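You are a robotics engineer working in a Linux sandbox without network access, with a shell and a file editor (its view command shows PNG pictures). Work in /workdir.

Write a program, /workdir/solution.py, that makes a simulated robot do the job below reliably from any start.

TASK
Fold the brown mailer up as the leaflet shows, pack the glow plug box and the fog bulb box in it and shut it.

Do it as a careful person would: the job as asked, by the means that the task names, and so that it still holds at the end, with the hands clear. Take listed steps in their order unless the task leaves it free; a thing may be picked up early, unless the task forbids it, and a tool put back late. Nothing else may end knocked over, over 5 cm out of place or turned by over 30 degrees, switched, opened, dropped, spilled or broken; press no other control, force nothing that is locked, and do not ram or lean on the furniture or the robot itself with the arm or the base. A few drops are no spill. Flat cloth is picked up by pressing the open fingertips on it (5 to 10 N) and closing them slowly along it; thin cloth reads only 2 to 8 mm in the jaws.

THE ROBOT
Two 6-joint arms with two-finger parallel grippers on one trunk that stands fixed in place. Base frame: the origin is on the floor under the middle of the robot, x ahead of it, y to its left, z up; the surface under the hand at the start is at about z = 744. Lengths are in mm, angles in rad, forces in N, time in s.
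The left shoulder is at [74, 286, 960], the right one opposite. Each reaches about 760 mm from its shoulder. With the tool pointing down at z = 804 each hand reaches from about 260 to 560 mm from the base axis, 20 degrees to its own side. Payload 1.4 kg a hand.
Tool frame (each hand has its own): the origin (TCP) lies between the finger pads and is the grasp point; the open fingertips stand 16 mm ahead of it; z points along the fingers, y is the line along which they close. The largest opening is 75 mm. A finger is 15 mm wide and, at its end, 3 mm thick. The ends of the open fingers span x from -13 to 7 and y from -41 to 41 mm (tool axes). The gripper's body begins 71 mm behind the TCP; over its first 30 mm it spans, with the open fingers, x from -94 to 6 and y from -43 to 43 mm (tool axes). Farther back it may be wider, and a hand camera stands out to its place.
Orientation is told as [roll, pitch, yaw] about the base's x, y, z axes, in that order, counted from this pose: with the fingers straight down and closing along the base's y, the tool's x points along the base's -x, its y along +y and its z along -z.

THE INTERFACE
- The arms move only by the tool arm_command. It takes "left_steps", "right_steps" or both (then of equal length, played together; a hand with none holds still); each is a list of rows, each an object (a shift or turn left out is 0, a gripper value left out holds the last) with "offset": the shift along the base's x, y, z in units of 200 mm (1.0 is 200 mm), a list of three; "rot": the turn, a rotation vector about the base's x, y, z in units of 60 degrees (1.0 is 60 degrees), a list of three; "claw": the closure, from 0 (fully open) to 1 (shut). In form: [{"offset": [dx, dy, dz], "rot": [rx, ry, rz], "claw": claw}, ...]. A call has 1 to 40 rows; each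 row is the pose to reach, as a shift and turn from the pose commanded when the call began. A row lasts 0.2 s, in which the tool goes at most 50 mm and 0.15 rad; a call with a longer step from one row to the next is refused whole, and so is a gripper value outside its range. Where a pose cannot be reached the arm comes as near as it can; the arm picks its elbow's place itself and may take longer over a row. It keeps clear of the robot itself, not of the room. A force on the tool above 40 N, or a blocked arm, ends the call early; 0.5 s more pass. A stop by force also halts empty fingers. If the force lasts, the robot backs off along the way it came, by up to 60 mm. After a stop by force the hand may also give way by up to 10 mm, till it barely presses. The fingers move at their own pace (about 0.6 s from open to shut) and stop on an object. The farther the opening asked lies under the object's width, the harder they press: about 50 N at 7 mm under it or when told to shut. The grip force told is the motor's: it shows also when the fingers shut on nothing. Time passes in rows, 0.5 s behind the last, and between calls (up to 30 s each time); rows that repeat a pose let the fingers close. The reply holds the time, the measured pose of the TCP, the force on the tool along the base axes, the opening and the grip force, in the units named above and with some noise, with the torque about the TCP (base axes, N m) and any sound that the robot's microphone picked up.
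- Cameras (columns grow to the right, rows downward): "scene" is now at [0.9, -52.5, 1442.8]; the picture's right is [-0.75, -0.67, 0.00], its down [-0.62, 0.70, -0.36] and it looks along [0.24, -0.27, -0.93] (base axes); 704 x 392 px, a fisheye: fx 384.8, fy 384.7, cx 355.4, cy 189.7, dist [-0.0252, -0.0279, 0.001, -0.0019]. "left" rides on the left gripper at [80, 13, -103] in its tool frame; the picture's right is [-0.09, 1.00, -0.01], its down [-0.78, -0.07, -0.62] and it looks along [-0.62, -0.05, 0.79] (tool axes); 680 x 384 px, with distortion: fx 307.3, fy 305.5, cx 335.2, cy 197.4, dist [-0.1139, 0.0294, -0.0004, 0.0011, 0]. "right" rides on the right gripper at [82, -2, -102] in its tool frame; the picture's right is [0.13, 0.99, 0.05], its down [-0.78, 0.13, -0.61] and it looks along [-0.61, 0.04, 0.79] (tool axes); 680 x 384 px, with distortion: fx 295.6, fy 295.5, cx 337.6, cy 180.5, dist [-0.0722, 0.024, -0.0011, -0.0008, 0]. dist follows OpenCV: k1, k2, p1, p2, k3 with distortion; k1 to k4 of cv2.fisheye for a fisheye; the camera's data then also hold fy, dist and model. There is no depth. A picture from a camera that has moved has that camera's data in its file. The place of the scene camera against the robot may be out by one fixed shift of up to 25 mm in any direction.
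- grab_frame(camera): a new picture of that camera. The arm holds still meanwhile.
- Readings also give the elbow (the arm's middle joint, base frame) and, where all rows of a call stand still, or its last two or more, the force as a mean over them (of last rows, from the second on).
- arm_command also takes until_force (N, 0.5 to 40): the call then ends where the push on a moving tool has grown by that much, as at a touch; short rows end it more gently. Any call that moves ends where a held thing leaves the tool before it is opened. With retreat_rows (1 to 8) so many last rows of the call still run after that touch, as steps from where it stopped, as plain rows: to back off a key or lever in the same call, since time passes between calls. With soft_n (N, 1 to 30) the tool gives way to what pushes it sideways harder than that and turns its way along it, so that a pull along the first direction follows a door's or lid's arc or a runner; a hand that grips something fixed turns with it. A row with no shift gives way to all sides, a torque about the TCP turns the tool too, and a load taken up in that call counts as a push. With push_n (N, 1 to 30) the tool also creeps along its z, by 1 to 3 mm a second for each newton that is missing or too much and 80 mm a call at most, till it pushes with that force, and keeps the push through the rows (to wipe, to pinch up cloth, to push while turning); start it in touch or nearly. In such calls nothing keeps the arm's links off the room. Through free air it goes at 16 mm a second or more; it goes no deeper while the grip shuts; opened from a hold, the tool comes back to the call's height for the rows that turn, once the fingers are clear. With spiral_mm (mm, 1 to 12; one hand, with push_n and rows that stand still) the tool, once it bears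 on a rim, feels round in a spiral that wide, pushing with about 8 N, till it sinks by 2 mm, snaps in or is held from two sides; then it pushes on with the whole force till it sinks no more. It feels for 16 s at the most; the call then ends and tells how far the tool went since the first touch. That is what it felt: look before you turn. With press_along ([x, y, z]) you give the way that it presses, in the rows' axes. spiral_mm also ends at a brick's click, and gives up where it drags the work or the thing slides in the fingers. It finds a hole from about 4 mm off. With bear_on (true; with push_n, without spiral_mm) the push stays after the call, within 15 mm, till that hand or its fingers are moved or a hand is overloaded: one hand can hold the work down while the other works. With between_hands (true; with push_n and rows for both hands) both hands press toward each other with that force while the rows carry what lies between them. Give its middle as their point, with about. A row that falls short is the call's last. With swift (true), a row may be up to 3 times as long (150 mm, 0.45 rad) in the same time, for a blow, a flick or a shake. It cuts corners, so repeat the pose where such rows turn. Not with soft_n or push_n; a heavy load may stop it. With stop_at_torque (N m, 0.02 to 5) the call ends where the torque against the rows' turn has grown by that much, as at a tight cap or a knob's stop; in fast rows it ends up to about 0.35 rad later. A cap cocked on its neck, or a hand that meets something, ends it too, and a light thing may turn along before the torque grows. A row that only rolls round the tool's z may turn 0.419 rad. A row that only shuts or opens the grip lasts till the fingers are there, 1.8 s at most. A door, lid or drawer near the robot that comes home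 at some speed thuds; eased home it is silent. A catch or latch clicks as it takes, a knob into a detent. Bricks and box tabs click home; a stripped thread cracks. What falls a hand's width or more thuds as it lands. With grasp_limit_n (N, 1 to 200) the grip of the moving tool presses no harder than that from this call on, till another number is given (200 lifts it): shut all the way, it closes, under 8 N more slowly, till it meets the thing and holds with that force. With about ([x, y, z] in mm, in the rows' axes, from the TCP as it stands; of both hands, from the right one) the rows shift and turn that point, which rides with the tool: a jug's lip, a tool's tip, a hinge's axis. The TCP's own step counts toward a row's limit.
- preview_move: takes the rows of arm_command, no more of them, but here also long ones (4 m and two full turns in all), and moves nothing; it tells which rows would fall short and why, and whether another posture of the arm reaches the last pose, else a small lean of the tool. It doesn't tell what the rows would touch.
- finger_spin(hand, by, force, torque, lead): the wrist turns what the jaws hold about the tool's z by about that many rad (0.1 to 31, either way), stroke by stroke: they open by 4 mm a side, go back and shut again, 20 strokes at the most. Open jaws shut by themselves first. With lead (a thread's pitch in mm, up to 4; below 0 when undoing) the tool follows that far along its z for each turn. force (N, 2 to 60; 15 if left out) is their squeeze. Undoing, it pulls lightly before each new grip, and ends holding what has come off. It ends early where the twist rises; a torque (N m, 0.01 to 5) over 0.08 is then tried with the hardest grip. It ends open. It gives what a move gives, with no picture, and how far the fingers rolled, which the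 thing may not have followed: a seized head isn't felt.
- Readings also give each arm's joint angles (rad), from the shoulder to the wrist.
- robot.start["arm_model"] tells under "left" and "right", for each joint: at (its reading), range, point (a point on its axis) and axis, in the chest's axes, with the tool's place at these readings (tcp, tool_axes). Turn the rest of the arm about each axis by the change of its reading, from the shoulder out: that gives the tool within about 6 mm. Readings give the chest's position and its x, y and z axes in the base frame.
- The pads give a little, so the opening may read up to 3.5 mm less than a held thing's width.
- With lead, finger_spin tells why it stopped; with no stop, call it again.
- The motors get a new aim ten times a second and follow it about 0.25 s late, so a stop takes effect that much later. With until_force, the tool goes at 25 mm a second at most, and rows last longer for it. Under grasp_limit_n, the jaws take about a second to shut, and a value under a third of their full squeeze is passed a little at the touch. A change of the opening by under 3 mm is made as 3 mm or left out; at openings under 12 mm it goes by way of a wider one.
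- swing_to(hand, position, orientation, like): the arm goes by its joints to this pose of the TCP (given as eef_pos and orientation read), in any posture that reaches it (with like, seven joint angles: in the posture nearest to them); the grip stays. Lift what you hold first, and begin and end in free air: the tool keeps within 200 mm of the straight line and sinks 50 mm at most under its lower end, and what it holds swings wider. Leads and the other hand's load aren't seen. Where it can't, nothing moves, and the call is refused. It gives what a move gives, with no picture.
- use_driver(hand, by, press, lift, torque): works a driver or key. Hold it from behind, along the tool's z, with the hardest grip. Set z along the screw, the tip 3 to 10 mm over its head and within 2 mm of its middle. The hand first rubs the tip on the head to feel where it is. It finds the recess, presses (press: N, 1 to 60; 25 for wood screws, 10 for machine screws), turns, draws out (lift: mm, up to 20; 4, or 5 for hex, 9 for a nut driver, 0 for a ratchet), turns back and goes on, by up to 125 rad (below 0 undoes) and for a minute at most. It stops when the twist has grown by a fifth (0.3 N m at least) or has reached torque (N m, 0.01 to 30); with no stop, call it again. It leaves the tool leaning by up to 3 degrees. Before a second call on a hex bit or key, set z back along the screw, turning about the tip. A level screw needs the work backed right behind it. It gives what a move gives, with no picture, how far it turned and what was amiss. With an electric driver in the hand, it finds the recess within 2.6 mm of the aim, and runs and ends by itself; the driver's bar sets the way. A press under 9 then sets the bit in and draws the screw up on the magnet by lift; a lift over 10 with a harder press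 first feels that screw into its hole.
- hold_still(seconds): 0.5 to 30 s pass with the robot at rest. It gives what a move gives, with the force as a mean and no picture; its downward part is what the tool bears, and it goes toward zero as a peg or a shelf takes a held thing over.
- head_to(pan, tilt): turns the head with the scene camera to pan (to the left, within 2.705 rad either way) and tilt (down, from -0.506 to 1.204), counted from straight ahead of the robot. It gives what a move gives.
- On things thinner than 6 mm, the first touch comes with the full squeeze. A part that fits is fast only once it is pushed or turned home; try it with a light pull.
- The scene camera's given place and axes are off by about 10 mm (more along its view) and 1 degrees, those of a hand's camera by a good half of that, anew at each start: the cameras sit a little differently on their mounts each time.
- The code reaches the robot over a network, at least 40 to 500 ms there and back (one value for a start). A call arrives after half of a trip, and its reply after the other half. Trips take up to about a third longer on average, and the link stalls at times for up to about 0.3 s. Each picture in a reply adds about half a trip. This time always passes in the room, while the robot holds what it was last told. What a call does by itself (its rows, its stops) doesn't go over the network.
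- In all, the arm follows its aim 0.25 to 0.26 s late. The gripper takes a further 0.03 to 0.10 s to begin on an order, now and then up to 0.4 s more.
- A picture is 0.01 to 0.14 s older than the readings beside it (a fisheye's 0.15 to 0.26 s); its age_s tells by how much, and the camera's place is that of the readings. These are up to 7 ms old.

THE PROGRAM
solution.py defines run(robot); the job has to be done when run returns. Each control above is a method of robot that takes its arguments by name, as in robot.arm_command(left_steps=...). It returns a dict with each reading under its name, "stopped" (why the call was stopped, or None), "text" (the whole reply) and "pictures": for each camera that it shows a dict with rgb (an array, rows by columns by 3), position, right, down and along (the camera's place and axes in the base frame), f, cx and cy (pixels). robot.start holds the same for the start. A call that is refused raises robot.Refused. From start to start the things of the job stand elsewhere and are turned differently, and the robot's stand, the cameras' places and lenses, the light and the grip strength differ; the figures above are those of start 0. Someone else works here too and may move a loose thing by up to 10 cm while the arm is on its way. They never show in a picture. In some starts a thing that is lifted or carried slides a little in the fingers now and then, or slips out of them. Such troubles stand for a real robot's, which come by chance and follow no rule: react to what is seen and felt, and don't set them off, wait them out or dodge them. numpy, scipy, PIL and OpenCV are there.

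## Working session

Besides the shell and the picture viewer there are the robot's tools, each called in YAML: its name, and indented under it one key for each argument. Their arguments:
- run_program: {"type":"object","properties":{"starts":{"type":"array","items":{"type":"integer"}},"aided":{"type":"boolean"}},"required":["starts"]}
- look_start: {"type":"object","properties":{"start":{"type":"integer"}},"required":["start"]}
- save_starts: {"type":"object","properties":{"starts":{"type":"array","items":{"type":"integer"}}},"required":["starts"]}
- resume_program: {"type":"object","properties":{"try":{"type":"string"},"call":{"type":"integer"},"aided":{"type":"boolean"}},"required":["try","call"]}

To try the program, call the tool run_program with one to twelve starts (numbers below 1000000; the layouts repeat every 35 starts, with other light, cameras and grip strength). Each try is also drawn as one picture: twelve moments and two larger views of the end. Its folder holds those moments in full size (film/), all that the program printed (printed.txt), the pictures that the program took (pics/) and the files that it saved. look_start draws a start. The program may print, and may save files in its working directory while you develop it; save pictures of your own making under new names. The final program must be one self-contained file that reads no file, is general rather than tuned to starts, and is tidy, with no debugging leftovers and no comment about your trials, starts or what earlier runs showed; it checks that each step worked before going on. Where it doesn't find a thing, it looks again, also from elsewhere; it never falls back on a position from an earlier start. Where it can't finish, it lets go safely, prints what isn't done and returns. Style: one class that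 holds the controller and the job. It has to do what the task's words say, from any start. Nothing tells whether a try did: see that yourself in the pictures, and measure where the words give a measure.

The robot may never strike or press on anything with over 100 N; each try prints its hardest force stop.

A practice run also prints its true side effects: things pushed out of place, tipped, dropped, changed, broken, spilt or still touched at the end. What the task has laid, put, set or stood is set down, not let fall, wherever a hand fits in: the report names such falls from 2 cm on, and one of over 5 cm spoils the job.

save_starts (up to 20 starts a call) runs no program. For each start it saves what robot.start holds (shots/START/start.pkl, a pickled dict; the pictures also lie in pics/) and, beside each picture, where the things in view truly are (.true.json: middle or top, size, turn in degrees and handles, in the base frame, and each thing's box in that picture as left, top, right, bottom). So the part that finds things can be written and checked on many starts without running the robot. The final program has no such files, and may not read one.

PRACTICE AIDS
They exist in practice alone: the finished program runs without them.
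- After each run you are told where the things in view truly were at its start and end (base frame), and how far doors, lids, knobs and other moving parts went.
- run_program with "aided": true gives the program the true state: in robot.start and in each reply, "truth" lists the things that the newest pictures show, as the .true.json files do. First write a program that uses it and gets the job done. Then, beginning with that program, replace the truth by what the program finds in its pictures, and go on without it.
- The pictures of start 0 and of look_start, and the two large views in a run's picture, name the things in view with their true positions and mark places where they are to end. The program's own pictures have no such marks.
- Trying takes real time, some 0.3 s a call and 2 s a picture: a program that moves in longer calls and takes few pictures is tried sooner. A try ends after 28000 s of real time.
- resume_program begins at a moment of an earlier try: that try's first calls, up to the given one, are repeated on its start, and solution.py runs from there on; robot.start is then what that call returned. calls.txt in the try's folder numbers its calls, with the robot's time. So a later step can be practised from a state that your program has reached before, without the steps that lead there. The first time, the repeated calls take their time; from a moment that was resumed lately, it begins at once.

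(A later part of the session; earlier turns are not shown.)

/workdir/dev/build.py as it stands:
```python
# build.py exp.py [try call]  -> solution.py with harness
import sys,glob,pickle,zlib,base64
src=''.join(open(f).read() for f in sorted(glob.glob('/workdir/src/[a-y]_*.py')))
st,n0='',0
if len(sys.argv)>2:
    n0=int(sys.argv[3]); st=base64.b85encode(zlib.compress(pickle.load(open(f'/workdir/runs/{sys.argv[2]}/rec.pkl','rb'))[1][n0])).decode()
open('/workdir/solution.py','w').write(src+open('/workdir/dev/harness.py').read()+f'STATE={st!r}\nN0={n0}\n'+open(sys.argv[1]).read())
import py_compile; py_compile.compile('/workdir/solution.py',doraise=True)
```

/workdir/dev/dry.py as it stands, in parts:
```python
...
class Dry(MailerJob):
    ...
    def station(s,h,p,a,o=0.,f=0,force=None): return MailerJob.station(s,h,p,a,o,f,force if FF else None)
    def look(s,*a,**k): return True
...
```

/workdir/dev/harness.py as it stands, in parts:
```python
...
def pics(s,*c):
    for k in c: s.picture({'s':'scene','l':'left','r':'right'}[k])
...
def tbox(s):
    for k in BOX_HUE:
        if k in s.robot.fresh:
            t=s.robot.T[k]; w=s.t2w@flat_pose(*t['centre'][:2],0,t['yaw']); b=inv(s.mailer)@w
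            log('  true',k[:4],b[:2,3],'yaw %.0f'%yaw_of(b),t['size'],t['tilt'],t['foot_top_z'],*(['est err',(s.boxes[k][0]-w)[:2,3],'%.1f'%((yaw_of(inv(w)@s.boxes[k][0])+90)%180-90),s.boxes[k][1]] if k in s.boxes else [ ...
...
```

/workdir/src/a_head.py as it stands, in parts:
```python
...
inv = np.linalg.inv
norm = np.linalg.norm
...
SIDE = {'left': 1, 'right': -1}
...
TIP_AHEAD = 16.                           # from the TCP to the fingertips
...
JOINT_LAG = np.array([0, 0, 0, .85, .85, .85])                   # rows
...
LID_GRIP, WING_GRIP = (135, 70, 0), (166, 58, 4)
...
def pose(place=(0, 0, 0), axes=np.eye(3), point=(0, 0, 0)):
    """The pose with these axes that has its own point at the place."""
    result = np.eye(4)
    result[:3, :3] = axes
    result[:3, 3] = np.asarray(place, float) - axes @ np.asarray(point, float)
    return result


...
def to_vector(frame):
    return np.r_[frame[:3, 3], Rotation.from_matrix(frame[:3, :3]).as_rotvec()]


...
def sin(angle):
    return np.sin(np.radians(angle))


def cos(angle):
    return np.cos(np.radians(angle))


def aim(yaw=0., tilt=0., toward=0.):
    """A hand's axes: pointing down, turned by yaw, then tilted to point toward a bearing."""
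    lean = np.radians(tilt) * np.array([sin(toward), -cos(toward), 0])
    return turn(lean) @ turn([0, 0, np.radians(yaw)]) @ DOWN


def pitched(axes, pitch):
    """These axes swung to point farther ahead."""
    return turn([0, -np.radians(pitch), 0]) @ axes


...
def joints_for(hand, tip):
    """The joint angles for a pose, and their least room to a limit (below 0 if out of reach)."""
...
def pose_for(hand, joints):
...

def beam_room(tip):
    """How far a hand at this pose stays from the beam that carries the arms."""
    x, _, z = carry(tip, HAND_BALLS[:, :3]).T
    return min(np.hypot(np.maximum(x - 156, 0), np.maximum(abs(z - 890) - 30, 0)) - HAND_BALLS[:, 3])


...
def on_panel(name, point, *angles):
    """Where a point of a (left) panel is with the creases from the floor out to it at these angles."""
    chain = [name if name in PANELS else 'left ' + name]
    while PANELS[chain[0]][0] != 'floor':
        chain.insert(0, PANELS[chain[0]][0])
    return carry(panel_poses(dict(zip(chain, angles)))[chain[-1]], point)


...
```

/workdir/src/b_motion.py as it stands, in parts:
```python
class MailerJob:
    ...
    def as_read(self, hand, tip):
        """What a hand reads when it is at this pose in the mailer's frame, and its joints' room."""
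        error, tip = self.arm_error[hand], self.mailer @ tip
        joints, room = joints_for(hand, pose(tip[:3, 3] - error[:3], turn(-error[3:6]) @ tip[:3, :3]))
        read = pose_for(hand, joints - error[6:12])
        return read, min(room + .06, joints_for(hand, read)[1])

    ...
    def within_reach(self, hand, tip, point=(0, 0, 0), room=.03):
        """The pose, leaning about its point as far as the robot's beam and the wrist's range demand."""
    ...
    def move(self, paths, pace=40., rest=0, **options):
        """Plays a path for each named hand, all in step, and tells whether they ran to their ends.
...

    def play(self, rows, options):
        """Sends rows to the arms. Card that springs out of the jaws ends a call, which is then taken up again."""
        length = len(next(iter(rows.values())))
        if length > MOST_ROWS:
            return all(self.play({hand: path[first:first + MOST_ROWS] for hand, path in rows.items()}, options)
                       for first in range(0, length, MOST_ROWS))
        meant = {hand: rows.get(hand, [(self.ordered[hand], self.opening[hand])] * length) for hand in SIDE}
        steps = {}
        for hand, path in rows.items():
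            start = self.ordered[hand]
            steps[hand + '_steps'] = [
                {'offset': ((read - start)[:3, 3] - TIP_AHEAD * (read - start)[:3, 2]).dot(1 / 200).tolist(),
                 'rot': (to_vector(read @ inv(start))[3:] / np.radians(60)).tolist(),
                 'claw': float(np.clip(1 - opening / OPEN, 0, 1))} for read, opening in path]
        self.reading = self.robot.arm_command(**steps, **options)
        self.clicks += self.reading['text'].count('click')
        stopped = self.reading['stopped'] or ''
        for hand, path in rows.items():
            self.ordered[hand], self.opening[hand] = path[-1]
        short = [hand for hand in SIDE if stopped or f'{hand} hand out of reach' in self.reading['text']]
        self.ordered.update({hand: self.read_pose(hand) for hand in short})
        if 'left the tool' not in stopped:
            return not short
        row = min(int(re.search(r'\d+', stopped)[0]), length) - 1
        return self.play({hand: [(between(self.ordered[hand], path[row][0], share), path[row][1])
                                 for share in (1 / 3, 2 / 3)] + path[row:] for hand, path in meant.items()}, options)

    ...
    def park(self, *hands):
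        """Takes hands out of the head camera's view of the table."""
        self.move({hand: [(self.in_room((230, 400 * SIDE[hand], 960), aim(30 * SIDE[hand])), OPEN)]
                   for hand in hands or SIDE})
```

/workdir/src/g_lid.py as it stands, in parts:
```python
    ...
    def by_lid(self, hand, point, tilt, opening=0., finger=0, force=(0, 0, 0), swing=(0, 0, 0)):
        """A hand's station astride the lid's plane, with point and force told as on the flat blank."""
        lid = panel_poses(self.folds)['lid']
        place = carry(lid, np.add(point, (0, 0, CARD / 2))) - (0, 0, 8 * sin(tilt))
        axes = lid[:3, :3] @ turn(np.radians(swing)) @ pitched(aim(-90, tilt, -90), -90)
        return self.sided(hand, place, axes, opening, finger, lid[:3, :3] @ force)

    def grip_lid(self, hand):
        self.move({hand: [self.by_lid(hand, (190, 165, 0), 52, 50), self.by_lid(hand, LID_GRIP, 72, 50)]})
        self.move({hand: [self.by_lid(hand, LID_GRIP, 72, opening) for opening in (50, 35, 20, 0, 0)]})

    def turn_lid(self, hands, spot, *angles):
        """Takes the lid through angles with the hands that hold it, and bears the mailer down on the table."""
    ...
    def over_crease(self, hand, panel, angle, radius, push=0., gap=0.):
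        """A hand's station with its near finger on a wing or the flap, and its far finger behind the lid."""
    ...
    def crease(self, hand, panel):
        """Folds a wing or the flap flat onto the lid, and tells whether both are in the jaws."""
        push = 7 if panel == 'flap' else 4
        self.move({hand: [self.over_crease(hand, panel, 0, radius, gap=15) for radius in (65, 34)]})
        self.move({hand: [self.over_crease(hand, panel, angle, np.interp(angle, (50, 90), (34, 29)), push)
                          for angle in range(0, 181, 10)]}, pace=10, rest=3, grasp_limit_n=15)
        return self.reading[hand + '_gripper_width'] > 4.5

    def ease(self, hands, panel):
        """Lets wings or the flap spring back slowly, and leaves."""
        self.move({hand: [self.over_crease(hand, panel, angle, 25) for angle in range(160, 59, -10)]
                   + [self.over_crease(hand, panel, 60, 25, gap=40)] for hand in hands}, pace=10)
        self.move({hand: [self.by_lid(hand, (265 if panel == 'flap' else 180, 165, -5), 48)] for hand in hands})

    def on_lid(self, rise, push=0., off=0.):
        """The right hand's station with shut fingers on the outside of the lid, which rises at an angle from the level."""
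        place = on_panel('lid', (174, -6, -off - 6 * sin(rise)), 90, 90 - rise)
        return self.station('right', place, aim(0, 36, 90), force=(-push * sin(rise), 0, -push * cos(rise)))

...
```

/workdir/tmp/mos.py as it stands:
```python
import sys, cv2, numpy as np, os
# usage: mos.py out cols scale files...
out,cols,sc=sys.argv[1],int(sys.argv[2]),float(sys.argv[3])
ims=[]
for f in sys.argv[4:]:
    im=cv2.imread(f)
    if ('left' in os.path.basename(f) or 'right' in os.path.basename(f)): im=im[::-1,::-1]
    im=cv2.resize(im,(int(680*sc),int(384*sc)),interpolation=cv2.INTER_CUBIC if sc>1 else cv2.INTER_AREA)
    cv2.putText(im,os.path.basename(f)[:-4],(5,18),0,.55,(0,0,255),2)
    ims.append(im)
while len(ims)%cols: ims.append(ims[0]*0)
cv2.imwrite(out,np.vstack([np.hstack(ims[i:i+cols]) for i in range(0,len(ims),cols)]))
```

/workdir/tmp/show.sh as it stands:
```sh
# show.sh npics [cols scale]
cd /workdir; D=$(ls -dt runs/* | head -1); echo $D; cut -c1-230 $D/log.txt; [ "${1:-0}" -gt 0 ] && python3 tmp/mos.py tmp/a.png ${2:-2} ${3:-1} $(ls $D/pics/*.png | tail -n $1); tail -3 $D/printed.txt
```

View /workdir/tmp/a.png

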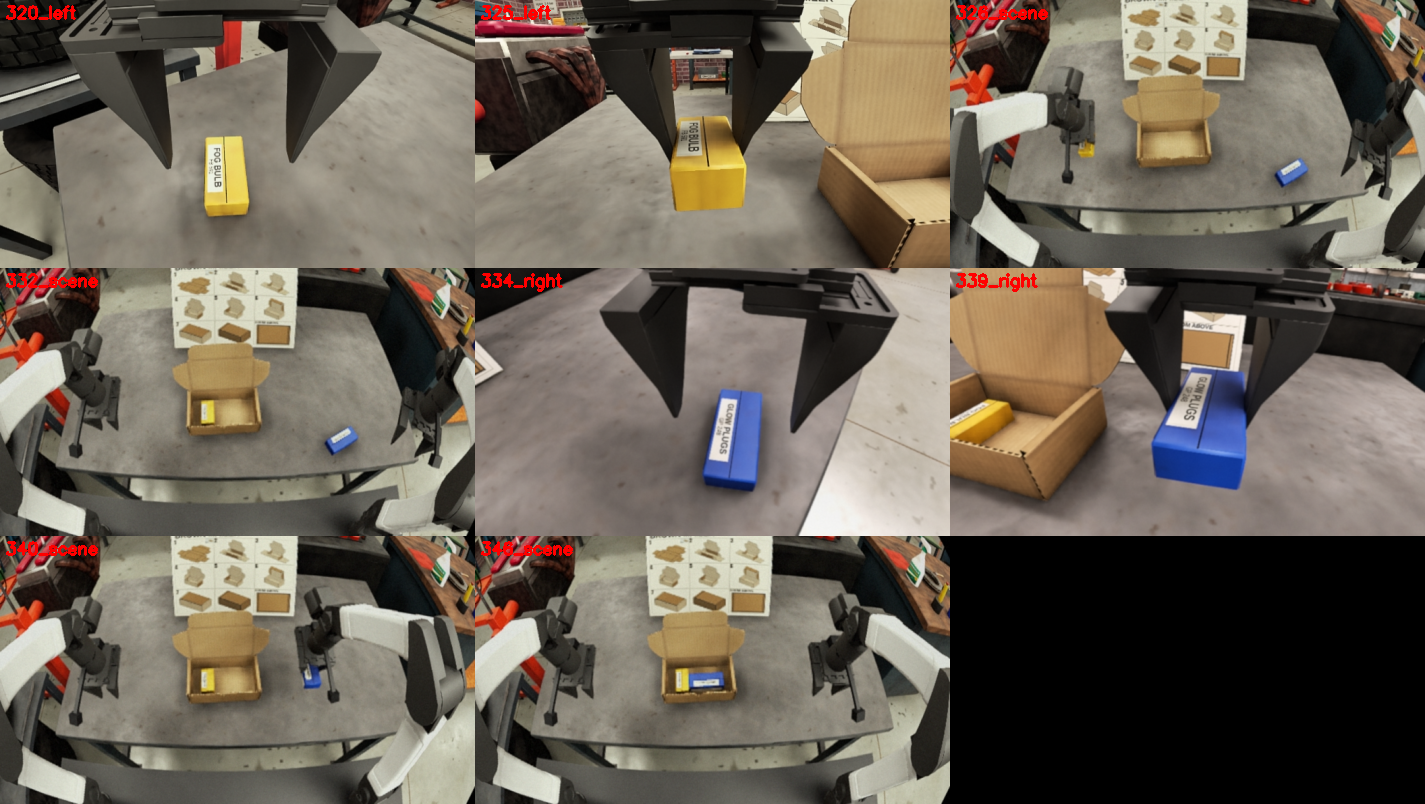

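```bash
cd /workdir; for r in 061 062 063; do sed -n '/^N0=/,$p' runs/${r}_start10/solution.py; done; cut -c1-200 runs/062_start10/log.txt;  cut -c1-200 runs/064_start10/log.txt; python3 tmp/mos.py tmp/a.png 3 .7 runs/064_start10/pics/*.png
```

```text
N0=247
SHOW=['flap','lid','back wall']
class Dev(MailerJob):
    def main(s):
        s.folds.update(lid=0,back=90)
        s.grip_lid('right')
        for h,p,F,L,n in (('left','flap',7,22,4),('left','wing',4,0,1)):
            s.turn_lid('right',L)
            s.move({h:[s.over_crease(h,p,0,0,r,15) for r in (65,35)]})
            for k in range(n):
                if k==0:
                    s.move({h:[s.over_crease(h,p,a,F) for a in range(0,61,10)]},pace=10)
                    s.move({h:[s.over_crease(h,p,a,F) for a in range(70,111,10)]},pace=10)
                s.move({h:[s.over_crease(h,p,a,F) for a in range(80 if k else 120,181,10)]},pace=10,grasp_limit_n=15,rest=3)
                if k==0: s.pics('l')
                s.move({h:[s.over_crease(h,p,a) for a in range(160,69,-10)]},pace=10)
            s.move({h:[s.over_crease(h,p,60,gap=40)]}); s.pics('l'); s.shift(h,(0,140 if p=='flap' else 30,0))
        s.look()
N0=247
SHOW=['flap','lid','back wall','front wall']
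class Dev(MailerJob):
    def main(s):
        s.folds.update(lid=0,back=90)
        s.grip_lid('right'); s.turn_lid('right',LID_GRIP,11)
        s.crease('left','flap'); s.ease('left','flap'); s.folds['flap']=90
        s.turn_lid('right',LID_GRIP,3)
        s.crease('left','wing'); s.folds['left wing']=172; s.turn_lid('left',WING_GRIP,3)
        s.move({'right':[s.by_lid('right',p,72,40) for p in (LID_GRIP,LID_GRIP,(170,165,0))]},pace=25)
        s.crease('right','wing'); s.ease('right','wing'); s.folds['right wing']=90
        s.shut_lid(); s.pics('l','r','s')
        s.move({'right':[s.on_lid('right',0,80,off=o) for o in (0,20,60)]},pace=8); s.pics('l')
N0=268
SHOW=['flap','lid','back wall','front wall']
class Dev(MailerJob):
    def main(s):
        s.move({'right':[s.by_lid('right',(180,165,-5),48)]})
        s.shut_lid(); s.pics('l','r','s')
        s.move({'right':[s.on_lid('right',0,off=o) for o in (0,20,60)]},pace=8); s.pics('l')
248 r(56 -70 79) e(-4.0 0.3 -0.8) F(-1 0 -0) w51 M(-8 -2 2|-0/0) B=89 F=89 L=-9
249 r(56 -70 79) e(-0.7 1.1 1.8) F(-1 1 2) w2 M(-7 -3 4|1/2) B=90 F=89 L=-2
250 r(41 -94 35) e(4.1 23.0 38.0) F(3 -0 11) w2 M(-12 -4 2|1/0) B=92 F=89 L=8
251 l(48 1 199) e(-0.0 1.4 1.6) F(-3 1 -1) w0 M(-12 -4 2|1/0) B=91 F=89 L=8
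252 l(11 9 166) e(10.4 -5.3 6.0) F(4 1 6) w42 M(-13 -4 2|1/0) B=92 F=89 L=11 T=63
253 l(34 12 141) e(-7.4 -4.0 2.1) F(0 -1 4) w45 M(-13 -3 2|1/0) B=91 F=89 L=10 T=125
254 l(40 1 134) e(-4.7 3.7 -1.4) F(-2 1 1) w8 M(-13 -3 2|1/0) B=91 F=89 L=8 T=172
255 l(34 1 211) e(-0.1 2.0 0.4) F(1 -1 1) w15 M(-13 -3 2|1/0) B=91 F=89 L=8 T=89
256 l(34 151 211) e(-0.2 3.1 -2.4) F(4 -1 1) w15 M(-13 -3 2|1/0) B=91 F=89 L=8 T=89
257 r(48 -95 35) e(0.2 24.5 37.9) F(-2 -1 11) w2 M(-13 -3 3|1/1) B=91 F=89 L=2 T=89
258 l(74 121 111) e(-1.8 3.2 -4.7) F(4 1 -0) w0 M(-13 -3 3|1/0) B=91 F=89 T=89
259 l(40 100 112) e(4.7 5.1 -6.2) F(3 3 -2) w42 M(-14 -3 2|1/0) B=91 F=89 llw=56 T=89
260 l(45 73 115) e(-2.0 3.5 -5.6) F(2 2 -1) w45 M(-14 -3 2|1/0) B=91 F=89 llw=119 T=89
261 l(52 58 110) e(-4.8 2.3 -1.3) F(-5 2 1) w6 M(-13 -3 3|1/0) B=91 F=89 llw=172 T=86
262 l(43 82 67) e(2.9 -19.5 35.7) F(-2 3 21) w6 M(-12 -4 2|1/0) B=91 F=89 llw=172 L=2 T=86
263 r(53 -165 115) e(-0.4 -2.1 -1.6) F(-2 2 0) w40 M(-12 -4 3|1/1) B=90 F=89 llw=172 L=4 T=86
264 r(74 -121 111) e(-1.9 -0.1 -3.4) F(4 -0 -1) w0 M(-11 -4 3|2/1) B=90 F=89 llw=172 L=4 T=86
265 r(40 -100 112) e(1.6 -4.2 -7.4) F(2 -2 -0) w42 M(-12 -4 2|1/0) B=90 F=89 llw=172 L=3 rlw=64 T=86
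266 r(45 -73 115) e(-2.8 -3.6 -7.1) F(3 -3 -0) w46 M(-11 -4 3|2/0) B=90 F=89 llw=172 L=3 rlw=113 T=86
267 r(52 -58 110) e(-0.4 -2.3 -2.0) F(0 -1 -1) w8 M(-10 -5 3|2/1) B=90 F=89 llw=172 L=4 rlw=171 T=85
268 r(62 -137 110) e(-0.9 -0.5 -0.0) F(-4 1 0) w17 M(-10 -5 3|2/1) B=90 F=89 llw=172 L=4 rlw=87 T=85
269 r(62 -177 110) e(-7.0 18.0 2.7) F(-2 0 1) w17 M(-10 -5 3|2/1) B=90 F=89 llw=172 L=4 rlw=87 T=85 !! right hand out of reach, approached as far as the arm can: row 1 (row 1: joint 4, 6 at its end (1
270 l(0 77 49) e(16.9 -17.3 42.6) F(1 -2 11) w6 M(-9 -8 2|3/0) B=92 F=90 llw=172 L=36 rlw=87 T=85
271 r(20 -22 129) e(-6.3 -1.9 -2.5) F(5 1 0) w0 M(-9 -8 2|3/0) B=91 F=90 llw=172 L=36 rlw=87 T=85
272 l(31 137 104) e(-0.3 1.4 -1.4) F(-1 -0 0) w16 M(-30 -13 2|-5/0) B=91 F=90 llw=103 L=19 rlw=87 T=85
273 l(31 177 104) e(-10.1 -4.2 -2.1) F(-2 -1 0) w16 M(-30 -13 2|-5/0) B=91 F=90 llw=103 L=19 rlw=87 T=85 !! left hand out of reach, approached as far as the arm can: row 1 (row 1: joint 6 at its end (
274 r(-16 -27 93) e(-5.4 -1.8 -2.3) F(4 0 -1) w0 M(-76 -9 2|-11/0) B=91 F=90 llw=103 L=19 rlw=87 T=85
275 l(-85 26 90) e(-9.3 -4.4 2.0) F(0 2 0) w16 M(-76 -9 2|-11/0) B=91 F=90 llw=103 L=19 rlw=87 T=85
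276 l(-43 27 76) e(-9.2 -2.7 2.1) F(-2 1 1) w0 M(-77 -8 3|-12/0) B=91 F=90 llw=103 L=14 rlw=87 T=86
277 r(-23 -27 75) e(-1.3 -1.7 -2.3) F(3 0 -0) w0 M(-89 -6 4|-15/2) B=91 F=90 llw=103 L=11 rlw=87 T=88
278 l(-85 26 90) e(-7.2 -4.8 2.3) F(1 -0 -2) w0 M(-89 -6 2|-15/0) B=91 F=90 llw=103 L=14 rlw=87 T=87
279 r(-25 -39 38) e(-2.0 -0.0 1.4) F(-1 -0 1) w0 M(-94 -4 2|-16/0) B=91 F=90 llw=103 L=14 rlw=87 T=87
283 r(-25 -22 118) e(-3.2 -2.6 -4.3) F(1 -0 -1) w0 M(-97 -2 2|-16/0) B=91 F=90 llw=103 L=14 rlw=87 T=87
t= 665.5
268 l(26 68 82) e(6.9 -7.3 18.5) F(-3 4 7) w6 r(26 -68 82) e(9.1 6.8 18.2) F(-1 -2 8) w6 M(-9 -4 6|1/4) B=91 F=89 llw=172 L=28 rlw=172 T=85
269 l(44 137 109) e(1.2 1.3 0.5) F(-1 -0 1) w15 r(44 -137 109) e(-0.7 -1.0 -2.7) F(0 0 1) w15 M(-2 -2 2|-0/0) B=91 F=90 llw=104 L=20 rlw=101 T=85
270 l(35 166 121) e(-1.9 -0.5 -1.3) F(2 1 -1) w0 r(35 -166 121) e(-4.0 1.9 -3.1) F(2 0 0) w0 M(-2 -2 2|-0/0) B=91 F=90 llw=104 L=20 rlw=101 T=85
272 l(-84 5 65) e(-0.9 2.0 -1.5) F(-1 0 0) w0 r(70 -6 128) e(-0.5 1.7 1.6) F(-5 -3 -0) w0 M(-8 -3 2|0/0) B=91 F=90 llw=104 L=20 rlw=101 T=85
273 l(-61 5 43) e(-1.0 2.8 -1.0) F(-1 0 1) w0 M(-8 -3 2|0/0) B=91 F=90 llw=104 L=20 rlw=101 T=85
274 l(-58 6 45) e(-3.0 0.5 -2.1) F(-1 1 0) w0 r(-8 -12 83) e(5.9 4.4 2.9) F(2 -1 4) w0 M(-8 -5 2|-2/0) B=92 F=90 llw=103 L=65 rlw=101 T=86
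275 l(-43 6 74) e(-7.7 0.3 -4.2) F(-4 1 2) w0 M(-0 -6 2|-5/0) B=92 F=91 llw=103 L=68 rlw=101 T=95
276 r(-11 -12 66) e(5.0 4.6 2.4) F(2 -0 1) w0 M(-0 -6 2|-5/0) B=92 F=91 llw=103 L=80 rlw=101 T=80
277 l(-84 5 90) e(-0.2 -0.5 -0.0) F(-0 -0 -2) w0 M(-2 -6 2|-5/0) B=92 F=91 llw=103 L=81 rlw=101 T=79
278 r(-10 -23 37) e(1.3 14.3 21.0) F(2 -5 17) w0 M(-2 -6 2|-5/0) B=92 F=92 llw=103 L=86 rlw=101 T=51
282 r(-10 -6 118) e(-1.8 -0.2 -3.8) F(3 2 -0) w0 M(-16 -4 2|-5/0) B=91 F=91 L=56 rlw=101 T=74
t= 666.0
```

View /workdir/tmp/a.png

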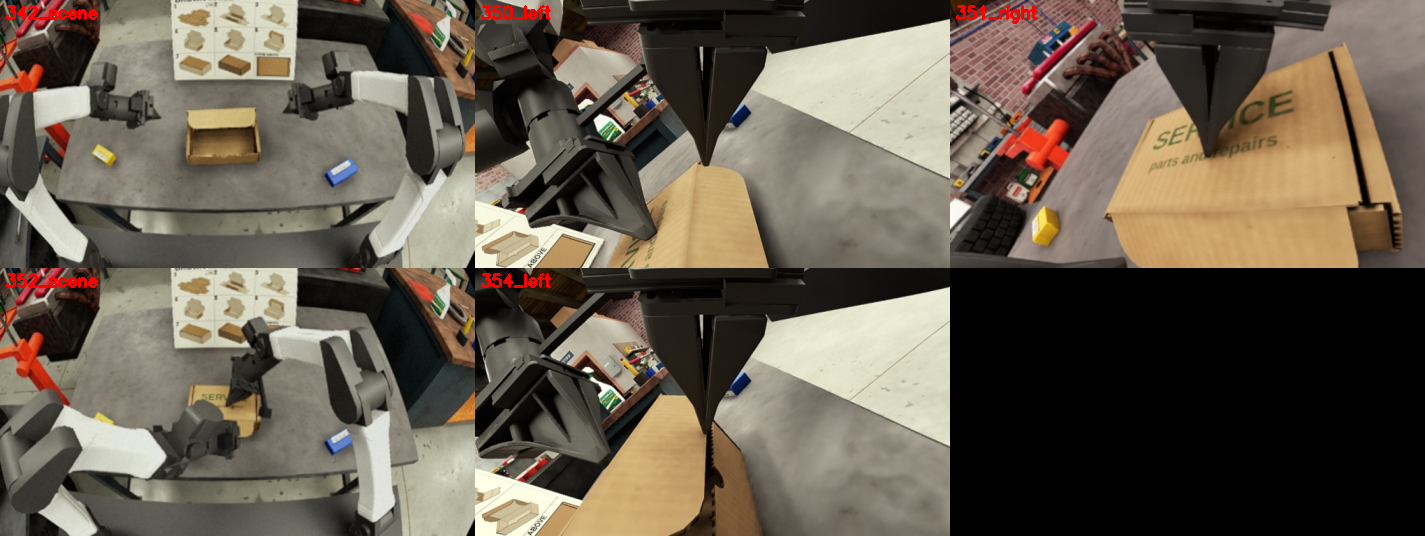

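```bash
cd /workdir && python3 - <<'E'
s=open('/workdir/src/g_lid.py').read()
a=s.index('    def on_lid')
s=s[:a]+'''    def on_lid(self, rise, push=0., off=0., pull=0.):
        """The right hand's station with shut fingers on the outside of the lid, which rises at an angle from the level."""
        place = on_panel('lid', (168, -6, -off - 6 * sin(rise)), 90, 90 - rise)
        return self.station('right', place, aim(0, 36, 90), force=(-push * sin(rise) - pull, 0, -push * cos(rise)))

    def before_front(self, x, z, push=0.):
        """The left hand's station with shut fingers pointing at the mailer's front."""
        return self.station('left', (x, 4, z), pitched(aim(-90, 34, -90), 38), force=(push, 0, 0))

    def on_flap(self, rise, angle, push=0.):
        x, _, z = on_panel('flap', (256, 0, -3), 90, 90 - rise, angle)
        return self.before_front(x, max(z - 3, 62), push)

    def shut_lid(self):
        self.move({'left': [pose((0, y, z)) @ self.before_front(-85, 60)[0] for y, z in ((150, 60), (0, 0))],
                   'right': [pose((0, y, 0)) @ self.on_lid(75, off=25)[0] for y in (-150, 0)]})
        self.move({'left': [self.before_front(-72, 38), self.before_front(-62, 38)]}, pace=10)
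        self.move({'left': [self.before_front(-62, 38, push) for push in (0, 1, 2, 2, 1)],
                   'right': [self.on_lid(rise, push) for rise, push in ((72, 0), (64, 2), (55, 3), (46, 4), (38, 4))]}, pace=8)
        self.folds.update(lid=54)
        self.move({'left': [self.before_front(-85, 50), self.before_front(-85, 85), self.on_flap(35, 60), self.on_flap(35, 80)]}, pace=10)
        steps = ((35, 90, 1), (35, 105, 3), (34, 118, 3.5))
        self.move({'left': [self.on_flap(rise, angle, push) for rise, angle, push in steps],
                   'right': [self.on_lid(rise + 3, 4, pull=push / 2) for rise, _, push in steps]}, pace=6)
        self.pics('l')
        steps = ((28, 118, 3.5), (22, 116, 3.5), (17, 110, 3))
        self.move({'left': [self.on_flap(rise, angle, push) for rise, angle, push in steps],
                   'right': [self.on_lid(rise + 2, 5, pull=push / 2) for rise, _, push in steps]}, pace=6)
        self.pics('l')
        self.move({'left': [self.before_front(-70, 70), self.before_front(-85, 85)], 'right': [self.on_lid(rise, 5) for rise in (15, 12)]}, pace=10)
        self.move({'right': [self.on_lid(rise, push) for rise, push in ((6, 5), (0, 5), (0, 12))]}, pace=6)

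'''
open('/workdir/src/g_lid.py','w').write(s)
E
cat > tmp/e.py <<'E'
SHOW=['flap','lid','back wall','front wall']
class Dev(MailerJob):
    def main(s):
        s.folds.update(lid=0,back=90)
        s.grip_lid('right'); s.turn_lid(['right'],LID_GRIP,11)
        s.crease('left','flap'); s.ease(['left'],'flap'); s.folds['flap']=90
        s.turn_lid(['right'],LID_GRIP,3)
        s.crease('left','wing'); s.folds['left wing']=172; s.turn_lid(['left'],WING_GRIP,3)
        s.move({'right':[s.by_lid('right',p,72,40) for p in (LID_GRIP,LID_GRIP,(170,165,0))]},pace=25)
        s.crease('right','wing')
        s.turn_lid(SIDE,WING_GRIP,3,20,35,46,35,20); s.ease(SIDE,'wing'); s.look(); s.tbox()
        s.shut_lid(); s.pics('l','r')
        s.move({'right':[s.on_lid(0,off=o) for o in (0,20,60)]},pace=8); s.pics('l'); s.park(); s.look()
E
python3 dev/dry.py 410,437 0 "dict(front=90,back=90,lid=20,flap=85)" "s.shut_lid()"; python3 dev/build.py tmp/e.py 065_start10 278
```

```text
X 410.0
 0 shut_lid l.cam~beam 27@12/26
 1 shut_lid l.j5~beam 28@2/5
 2 shut_lid l.finger~flap 4@12/13
 5 shut_lid hands 28@0/6; l.finger~flap 7@2/6; r.finger~lid 3@5/6
 6 shut_lid r.finger~lid 1@4/6
 7 shut_lid r.finger~lid 1@4/6; r.body~right wing 1@4/6
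X 437.0
 2 shut_lid l.finger~flap 4@12/13
 5 shut_lid hands 28@0/6; l.finger~flap 7@2/6; r.finger~lid 3@5/6
 6 shut_lid r.finger~lid 1@4/6
 7 shut_lid r.finger~lid 1@4/6; r.body~right wing 1@4/6
```

resume_program:
  try: "065_start10"
  call: 278
  aided: true

```text
start 10: the program ran to its end; ended at 721 s after 33 calls; force stops 0; side effects: none; picture: runs/066_start10/film.png
truly, at the start (base frame, mm): brown mailer middle [429.0, -73.0, 749.0], turned -90.0 degrees; glow plug box middle [341.0, -331.0, 760.0], turned 115.0 degrees; brown mailer inside top [433.0, -73.0, 751.0], turned -90.0 degrees; fog bulb box middle [407.0, 386.0, 761.0], turned -118.0 degrees; brown mailer right front ear middle [348.0, -193.0, 749.0], turned to -0.0 degrees (shut 90.0, open 0.0); brown mailer left front ear middle [347.0, 46.0, 749.0], turned to -0.0 degrees (shut 90.0, open 0.0); brown mailer right outer wall middle [430.0, -198.0, 749.0], turned to -0.0 degrees (shut 90.0, open 0.0); brown mailer right wall top middle [430.0, -228.0, 749.0], turned to 0.0 degrees (shut 90.0, open 0.0); brown mailer right inner wall middle [430.0, -258.0, 749.0], turned to 0.0 degrees (shut 90.0, open 0.0); brown mailer left inner wall middle [429.0, 111.0, 749.0], turned to 0.0 degrees (shut 90.0, open 0.0); brown mailer left wall top middle [429.0, 81.0, 749.0], turned to 0.0 degrees (shut 90.0, open 0.0); brown mailer left outer wall middle [429.0, 52.0, 749.0], turned to -0.0 degrees (shut 90.0, open 0.0); brown mailer front wall middle [347.0, -74.0, 749.0], turned to 0.0 degrees (shut 90.0, open 0.0); brown mailer right back ear middle [511.0, -193.0, 749.0], turned to 0.0 degrees (shut 90.0, open 0.0); brown mailer left back ear middle [511.0, 46.0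, 749.0], turned to 0.0 degrees (shut 90.0, open 0.0); brown mailer back wall middle [512.0, -73.0, 749.0], turned to -0.0 degrees (shut 90.0, open 0.0)
truly, at the end (base frame, mm): brown mailer middle [307.0, 11.0, 749.0], turned -101.0 degrees; glow plug box middle [304.0, -11.0, 763.0], turned -100.0 degrees; brown mailer inside top [311.0, 10.0, 751.0], turned -101.0 degrees; fog bulb box middle [319.0, 57.0, 764.0], turned 168.0 degrees; brown mailer lid middle [338.0, 5.0, 852.0], turned to 24.4 degrees (shut 90.0, open 0.0); brown mailer front wall middle [252.0, 22.0, 776.0], turned to 90.0 degrees (shut 90.0, open 0.0); brown mailer tuck flap middle [303.0, 12.0, 921.0], turned to 7.6 degrees (shut 90.0, open 0.0); brown mailer back wall middle [362.0, 0.0, 776.0], turned to 91.2 degrees (shut 90.0, open 0.0); brown mailer right lid wing middle [317.0, -100.0, 853.0], turned to -1.3 degrees (shut 90.0, open 0.0); brown mailer right wall top middle [289.0, -83.0, 802.0], turned to 89.2 degrees (shut 90.0, open 0.0); brown mailer left lid wing middle [358.0, 109.0, 853.0], turned to -0.5 degrees (shut 90.0, open 0.0); brown mailer right inner wall middle [289.0, -79.0, 776.0], turned to 90.1 degrees (shut 90.0, open 0.0); brown mailer right front ear middle [257.0, -76.0, 774.0], turned to 89.5 degrees (shut 90.0, open 0.0); brown mailer right outer wall middle [288.0, -86.0, 776.0], turned to 89.5 degrees (shut 90.0, open 0.0); brown mailer right back ear middle [319.0, -89.0, 774.0], turned to 89.5 degrees (shut 90.0, open 0.0); mailer leaflet middle [799.0, -27.0, 880.0], turned -91.0 degrees
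truly, parts that move: brown mailer right front ear turns from 90 (shut) to 0 (open) degrees: -0 at the start, -0 to 89.5 on the way, 89.5 at the end; brown mailer left front ear turns from 90 (shut) to 0 (open) degrees: -0 at the start, -0 to 89.5 on the way, 89.5 at the end; brown mailer right outer wall turns from 90 (shut) to 0 (open) degrees: -0 at the start, -0 to 89.5 on the way, 89.5 at the end; brown mailer right wall top turns from 90 (shut) to 0 (open) degrees: 0 at the start, 0 to 89.2 on the way, 89.2 at the end; brown mailer right inner wall turns from 90 (shut) to 0 (open) degrees: 0 at the start, 0 to 98.2 on the way, 90.1 at the end; brown mailer left inner wall turns from 90 (shut) to 0 (open) degrees: 0 at the start, 0 to 89.1 on the way, 86.9 at the end; brown mailer left wall top turns from 90 (shut) to 0 (open) degrees: 0 at the start, 0 to 92.3 on the way, 92.3 at the end; brown mailer left outer wall turns from 90 (shut) to 0 (open) degrees: -0 at the start, -0 to 89.5 on the way, 89.5 at the end
```

```bash
cd /workdir && sh tmp/show.sh 6 3 .7
```

```text
runs/066_start10
279 r(57 -70 79) e(-1.0 -1.9 -2.4) F(-2 0 1) w51 M(-8 -3 2|1/0) B=89 F=89 L=-10
280 r(56 -70 79) e(-0.7 -1.2 -2.7) F(2 -1 1) w3 M(-8 -3 2|-0/0) B=90 F=89
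281 r(41 -94 35) e(7.8 20.8 34.7) F(0 0 13) w3 M(-8 -3 2|-0/0) B=91 F=89 L=9
282 l(48 1 199) e(-1.7 2.8 -3.1) F(3 -2 0) w0 M(-8 -3 2|-0/0) B=91 F=89 L=9
283 l(40 1 134) e(10.8 -1.0 7.5) F(-0 1 2) w0 M(-14 -5 2|4/0) B=91 F=89 L=13 T=20
284 l(34 1 211) e(1.5 1.9 0.6) F(1 0 1) w15 M(-16 -4 2|4/0) B=91 F=89 L=9 rlw=3 T=10
285 l(32 166 207) e(-1.0 4.2 -3.2) F(2 1 1) w1 M(-15 -3 2|4/0) B=91 F=89 L=9 rlw=3 T=10
286 r(48 -95 35) e(4.3 21.0 33.8) F(-3 1 13) w3 M(-14 -3 2|3/0) B=91 F=89 rlw=3 T=10
287 l(74 121 111) e(-1.4 1.7 -3.8) F(3 -0 -1) w1 M(-12 -1 3|2/0) B=90 F=89 L=2 rlw=2 T=10
288 l(52 58 110) e(7.8 3.5 1.8) F(2 2 1) w1 M(-14 -4 3|3/0) B=90 F=89 llw=13 L=3 T=10
289 l(43 82 67) e(12.4 -2.0 10.6) F(4 0 5) w1 M(-16 -5 2|4/0) B=90 F=89 llw=14 L=4 rlw=2 T=10
290 r(53 -165 115) e(-1.3 -2.1 -3.0) F(2 -0 -0) w40 M(-21 -9 2|7/0) B=91 F=89 llw=5 L=5 T=10
291 r(74 -121 111) e(-1.4 0.1 -3.3) F(4 -0 -1) w0 M(-21 -9 2|7/0) B=91 F=89 llw=4 L=5 T=10
292 r(52 -58 110) e(-2.3 -0.3 -0.1) F(-2 0 0) w0 M(-46 -2 2|-2/0) B=91 F=89 llw=2 L=3 T=9
293 l(28 69 83) e(2.6 1.2 0.6) F(-1 -0 1) w0 r(28 -69 83) e(1.6 -0.8 -0.4) F(-1 -0 2) w0 M(-73 -11 2|-4/0) B=91 F=89 L=18 T=9
294 l(45 137 110) e(0.9 2.1 -0.5) F(-3 -2 0) w16 r(45 -137 110) e(-0.4 -1.3 -2.7) F(0 -0 0) w16 M(-73 -11 2|-4/0) B=91 F=89 L=18 T=9
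295 l(37 166 122) e(-1.5 0.1 -1.3) F(3 0 -1) w0 r(37 -166 122) e(-3.4 0.8 -3.1) F(2 -1 -1) w0 M(-73 -11 2|-4/0) B=91 F=89 L=18 T=9
  true fog  [ 0.3 47.3] yaw 179 [72.0, 37.0, 27.0] 0 [751.0, 777.0] est err [ 29.8 339.3] 65.0 [70.8 35.9 26.4]
  true glow [  0.1 -21.8] yaw -90 [99.0, 45.0, 24.0] 0 [751.0, 775.0] est err [ -31.5 -312.8] 26.4 [96.3 43.3 25. ]
297 l(-85 5 65) e(-0.6 1.0 -0.2) F(-1 2 0) w0 r(71 -6 121) e(-4.4 -0.8 0.6) F(-4 -1 1) w0 M(-8 -4 2|0/0) B=91 F=89 L=18 T=9
298 l(-62 5 43) e(-1.5 -0.1 0.4) F(-1 0 2) w0 M(-8 -4 2|0/0) B=91 F=89 L=18 T=9
299 l(-58 5 45) e(-3.5 1.6 -1.7) F(-1 -0 1) w0 r(2 -12 90) e(10.0 5.0 3.1) F(2 -2 2) w0 M(-9 -4 2|0/0) B=92 F=90 L=51 rlw=-4 T=8
300 l(-62 5 97) e(-1.1 1.7 -0.5) F(-3 1 1) w0 M(-43 -4 2|-7/0) B=91 F=90 L=29 T=8
301 l(-32 7 91) e(-1.1 3.4 -1.0) F(-1 1 1) w0 r(-6 -12 90) e(5.0 0.4 -0.9) F(-0 -2 1) w0 M(-52 -3 2|-8/0) B=91 F=90 L=27 T=8
303 l(-42 6 74) e(1.4 1.2 0.4) F(2 -0 -2) w0 r(-13 -15 70) e(1.6 0.3 0.2) F(-2 -2 1) w0 M(-71 -0 2|-10/0) B=91 F=90 L=25 T=8
305 l(-85 5 90) e(1.5 1.5 -0.5) F(0 -0 -3) w0 r(-6 -15 61) e(-0.8 -0.3 1.0) F(0 -0 0) w0 M(-71 -0 2|-10/0) B=91 F=90 L=25 T=8
306 r(-4 -28 35) e(0.7 0.2 0.8) F(-1 -0 0) w0 M(-72 1 2|-10/0) B=91 F=90 L=25 T=8
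309 r(-3 -6 118) e(0.5 -2.3 -4.7) F(2 1 0) w0 M(-74 3 2|-9/0) B=91 F=90 L=24 T=8
          for hand in hands or SIDE})
               ^^^^^^^^^^^^^^^^^^^^^^^^^^^
  File "solution.py", line 458, in move
    return self.play({hand: self.with_lead(hand, path + path[-1:] * (rest + 1)) for hand, path in rows.items()}, options)
           ~~~~~~~~~^^^^^^^^^^^^^^^^^^^^^^^^^^^^^^^^^^^^^^^^^^^^^^^^^^^^^^^^^^^^^^^^^^^^^^^^^^^^^^^^^^^^^^^^^^^^^^^^^^^^^
  File "solution.py", line 485, in play
    self.reading = self.robot.arm_command(**steps, **options)
                   ~~~~~~~~~~~~~~~~~~~~~~^^^^^^^^^^^^^^^^^^^^
  File "solution.py", line 1010, in call
    s.save(); r=fn(**kw); s.n+=1; s.take(r); j=s.job
                ~~^^^^^^
           ~~~~~~~~~~~~^^
Refused: row 4 steps farther than a row can; nothing moved

t= 720.8
```

View /workdir/tmp/a.png

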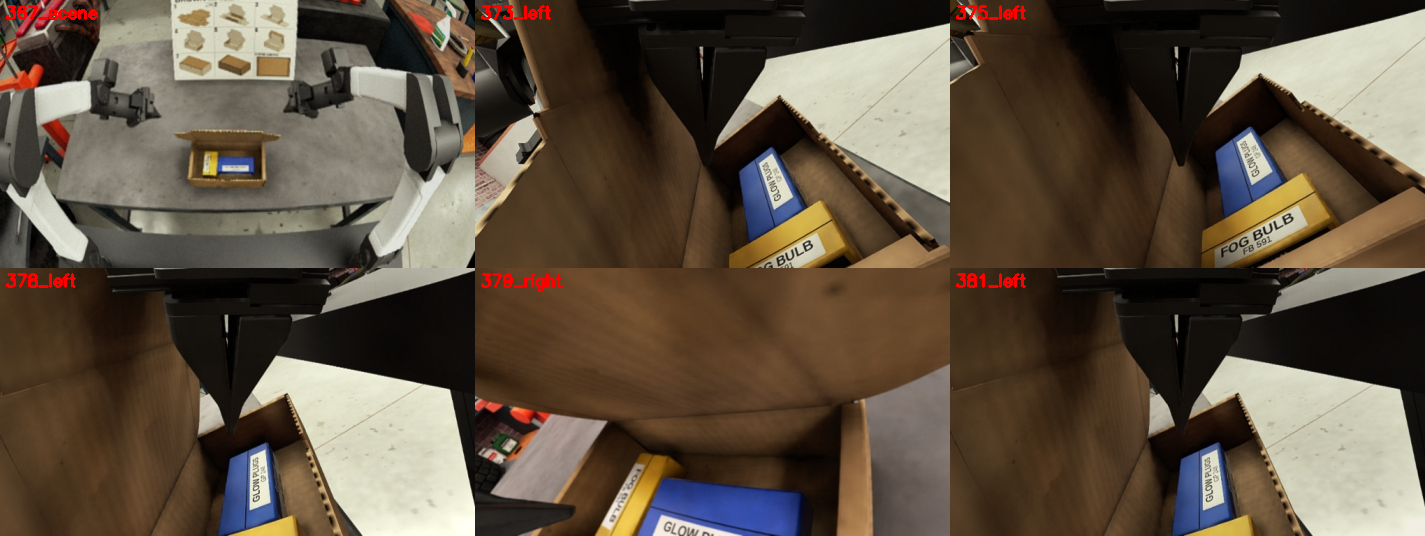

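```bash
cd /workdir && sed -n '/def over_crease/,/def ease/p' runs/062_start10/solution.py; grep -n "^ *28[1-4]" runs/066_start10/calls.txt | cut -c1-200; grep -n "^ *25[1-5]" runs/062_start10/calls.txt | cut -c1-200; ls runs/066_start10/film
```

```text
    def over_crease(self, hand, panel, angle, radius, push=0., gap=0.):
        """A hand's station with its near finger on a wing or the flap, and its far finger behind the lid."""
        off, swing = gap + np.interp(angle, (0, 90, 180), (5, 4, 1.5)), np.interp(angle, (70, 140), (1, 0))
        out, inward = radius * cos(angle) + off * sin(angle), radius * sin(angle) - off * cos(angle)
        opening = max(0, inward + np.interp(angle, (110, 150, 180), (16, 6, -2)))
        along, across = -push * sin(max(angle - 20, 0)) * (angle < 150), push * max(cos(angle - 10), 0)
        if panel == 'flap':
            return self.by_lid(hand, (220 + out, 0, inward), 38, opening, -1, (along, 0, across), (0, 18 * swing, 0))
        return self.by_lid(hand, (WING_GRIP[0], 86.7 + out, inward), 68, opening, -1, (0, along, across), (-7 * swing, 0, 0))

    def crease(self, hand, panel):
        """Folds a wing or the flap flat onto the lid and keeps both in the jaws."""
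        push = 7 if panel == 'flap' else 4
        self.move({hand: [self.over_crease(hand, panel, 0, radius, gap=15) for radius in (65, 34)]})
        for part in (range(0,61,10),range(70,111,10),range(120,181,10)):
          self.move({hand: [self.over_crease(hand, panel, angle, np.interp(angle, (50, 90), (34, 29)), push)
                          for angle in part]}, pace=10, rest=3*(part[0]>100), grasp_limit_n=15)
        return self.reading[hand + '_gripper_width'] > 5

    def ease(self, hand, panel):
281:281 644.0 s arm_command
282:282 647.7 s arm_command
283:283 654.7 s arm_command
284:284 658.6 s arm_command
251:251 591.2 s arm_command
252:252 594.3 s arm_command
253:253 596.9 s arm_command
254:254 600.1 s arm_command
255:255 604.0 s arm_command
00_576s.png
01_576s.png
02_609s.png
03_609s.png
04_633s.png
05_633s.png
06_670s.png
07_670s.png
08_693s.png
09_693s.png
10_721s.png
11_721s.png
```

```bash
cd /workdir && python3 - <<'E'
s=open('/workdir/src/b_motion.py').read()
a=s.index("        return self.play({hand: self.with_lead("); b=s.index("    def play(")
s=s[:a]+'''        tracks = {hand: self.track(hand, path + path[-1:] * (rest + 1)) for hand, path in rows.items()}
        for _ in range(5):
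            long = np.flatnonzero(np.max([row_lengths(hand, track) for hand, track in tracks.items()], 0) > 1)
            tracks = {hand: np.insert(track, long + 1, (track[long] + track[long + 1]) / 2, 0) for hand, track in tracks.items()}
        return self.play({hand: with_lead(hand, track) for hand, track in tracks.items()}, options)

    def track(self, hand, path):
        """The joint angles and the opening for each row of a path."""
        reads = [self.ordered[hand]] + [self.as_read(hand, self.within_reach(hand, tip))[0] for tip, _ in path[1:]]
        return np.array([[*joints_for(hand, read)[0], opening] for read, (_, opening) in zip(reads, path)])

'''+s[b:]
open('/workdir/src/b_motion.py','w').write(s)
s=open('/workdir/src/a_head.py').read()
s=s.replace('''def beam_room(tip):''','''def row_lengths(hand, track):
    """The steps between rows of joint angles, as shares of what a row may do."""
    tools = [pose_for(hand, row[:6]) @ pose((0, 0, -TIP_AHEAD)) for row in track]
    steps = np.array([to_vector(inv(a) @ b) for a, b in zip(tools, tools[1:])])
    return np.maximum(norm(steps[:, :3], axis=1) / 48, norm(steps[:, 3:], axis=1) / .148)


def with_lead(hand, track):
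    """The poses and openings to order. The wrist's joints are slower than the arm's, so they are sent ahead."""
    for share in (1, .7, .4, .2, 0):
        joints = track[:, :6] + share * JOINT_LAG * np.gradient(track[:, :6], axis=0)
        joints[0] = track[0, :6]
        if row_lengths(hand, joints).max() <= 1:
            break
    return [(pose_for(hand, row), opening) for row, opening in zip(joints[1:], track[1:, 6])]


def beam_room(tip):''')
open('/workdir/src/a_head.py','w').write(s)
s=open('/workdir/src/g_lid.py').read()
s=s.replace('''        self.move({hand: [self.over_crease(hand, panel, angle, np.interp(angle, (50, 90), (34, 29)), push)
                          for angle in range(0, 181, 10)]}, pace=10, rest=3, grasp_limit_n=15)
''','''        way = [self.over_crease(hand, panel, angle, np.interp(angle, (50, 90), (34, 29)), push) for angle in range(0, 181, 10)]
        self.move({hand: way[:12]}, pace=10)
        self.move({hand: way[12:]}, pace=10, rest=3, grasp_limit_n=15)
''')
open('/workdir/src/g_lid.py','w').write(s)
E
python3 dev/build.py tmp/e.py 065_start10 278
```

```text
(no output)
```

resume_program:
  try: "065_start10"
  call: 278
  aided: true

```text
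start 10: the program ran to its end; ended at 730 s after 37 calls; force stops 0; side effects: none; picture: runs/067_start10/film.png
truly, at the start (base frame, mm): brown mailer middle [429.0, -73.0, 749.0], turned -90.0 degrees; glow plug box middle [341.0, -331.0, 760.0], turned 115.0 degrees; brown mailer inside top [433.0, -73.0, 751.0], turned -90.0 degrees; fog bulb box middle [407.0, 386.0, 761.0], turned -118.0 degrees; brown mailer right front ear middle [348.0, -193.0, 749.0], turned to -0.0 degrees (shut 90.0, open 0.0); brown mailer left front ear middle [347.0, 46.0, 749.0], turned to -0.0 degrees (shut 90.0, open 0.0); brown mailer right outer wall middle [430.0, -198.0, 749.0], turned to -0.0 degrees (shut 90.0, open 0.0); brown mailer right wall top middle [430.0, -228.0, 749.0], turned to 0.0 degrees (shut 90.0, open 0.0); brown mailer right inner wall middle [430.0, -258.0, 749.0], turned to 0.0 degrees (shut 90.0, open 0.0); brown mailer left inner wall middle [429.0, 111.0, 749.0], turned to 0.0 degrees (shut 90.0, open 0.0); brown mailer left wall top middle [429.0, 81.0, 749.0], turned to 0.0 degrees (shut 90.0, open 0.0); brown mailer left outer wall middle [429.0, 52.0, 749.0], turned to -0.0 degrees (shut 90.0, open 0.0); brown mailer front wall middle [347.0, -74.0, 749.0], turned to 0.0 degrees (shut 90.0, open 0.0); brown mailer right back ear middle [511.0, -193.0, 749.0], turned to 0.0 degrees (shut 90.0, open 0.0); brown mailer left back ear middle [511.0, 46.0, 749.0], turned to 0.0 degrees (shut 90.0, open 0.0); brown mailer back wall middle [512.0, -73.0, 749.0], turned to -0.0 degrees (shut 90.0, open 0.0)
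truly, at the end (base frame, mm): brown mailer middle [299.0, 17.0, 749.0], turned -105.0 degrees; glow plug box middle [293.0, -5.0, 763.0], turned -104.0 degrees; brown mailer inside top [303.0, 16.0, 751.0], turned -105.0 degrees; fog bulb box middle [312.0, 63.0, 764.0], turned 165.0 degrees; brown mailer right lid wing middle [310.0, -96.0, 856.0], turned to -1.3 degrees (shut 90.0, open 0.0); brown mailer left lid wing middle [362.0, 110.0, 855.0], turned to 10.5 degrees (shut 90.0, open 0.0); brown mailer left wall top middle [324.0, 109.0, 802.0], turned to 93.7 degrees (shut 90.0, open 0.0); brown mailer left inner wall middle [323.0, 105.0, 776.0], turned to 85.5 degrees (shut 90.0, open 0.0); brown mailer right wall top middle [274.0, -75.0, 803.0], turned to 86.8 degrees (shut 90.0, open 0.0); brown mailer right outer wall middle [273.0, -78.0, 776.0], turned to 89.5 degrees (shut 90.0, open 0.0); brown mailer right back ear middle [305.0, -83.0, 774.0], turned to 89.5 degrees (shut 90.0, open 0.0); brown mailer right inner wall middle [275.0, -71.0, 777.0], turned to 92.4 degrees (shut 90.0, open 0.0); brown mailer right front ear middle [244.0, -66.0, 774.0], turned to 89.5 degrees (shut 90.0, open 0.0); brown mailer tuck flap middle [301.0, 17.0, 901.0], turned to 87.4 degrees (shut 90.0, open 0.0); brown mailer front wall middle [245.0, 32.0, 776.0], turned to 90.1 degrees (shut 90.0, open 0.0); brown mailer lid middle [338.0, 7.0, 855.0], turned to 16.8 degrees (shut 90.0, open 0.0)
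truly, parts that move: brown mailer right front ear turns from 90 (shut) to 0 (open) degrees: -0 at the start, -0 to 89.5 on the way, 89.5 at the end; brown mailer left front ear turns from 90 (shut) to 0 (open) degrees: -0 at the start, -0 to 89.5 on the way, 89.5 at the end; brown mailer right outer wall turns from 90 (shut) to 0 (open) degrees: -0 at the start, -0 to 89.5 on the way, 89.5 at the end; brown mailer right wall top turns from 90 (shut) to 0 (open) degrees: 0 at the start, 0 to 86.8 on the way, 86.8 at the end; brown mailer right inner wall turns from 90 (shut) to 0 (open) degrees: 0 at the start, 0 to 98.2 on the way, 92.4 at the end; brown mailer left inner wall turns from 90 (shut) to 0 (open) degrees: 0 at the start, 0 to 89.1 on the way, 85.5 at the end; brown mailer left wall top turns from 90 (shut) to 0 (open) degrees: 0 at the start, 0 to 95 on the way, 93.7 at the end; brown mailer left outer wall turns from 90 (shut) to 0 (open) degrees: -0 at the start, -0 to 89.5 on the way, 89.5 at the end
```

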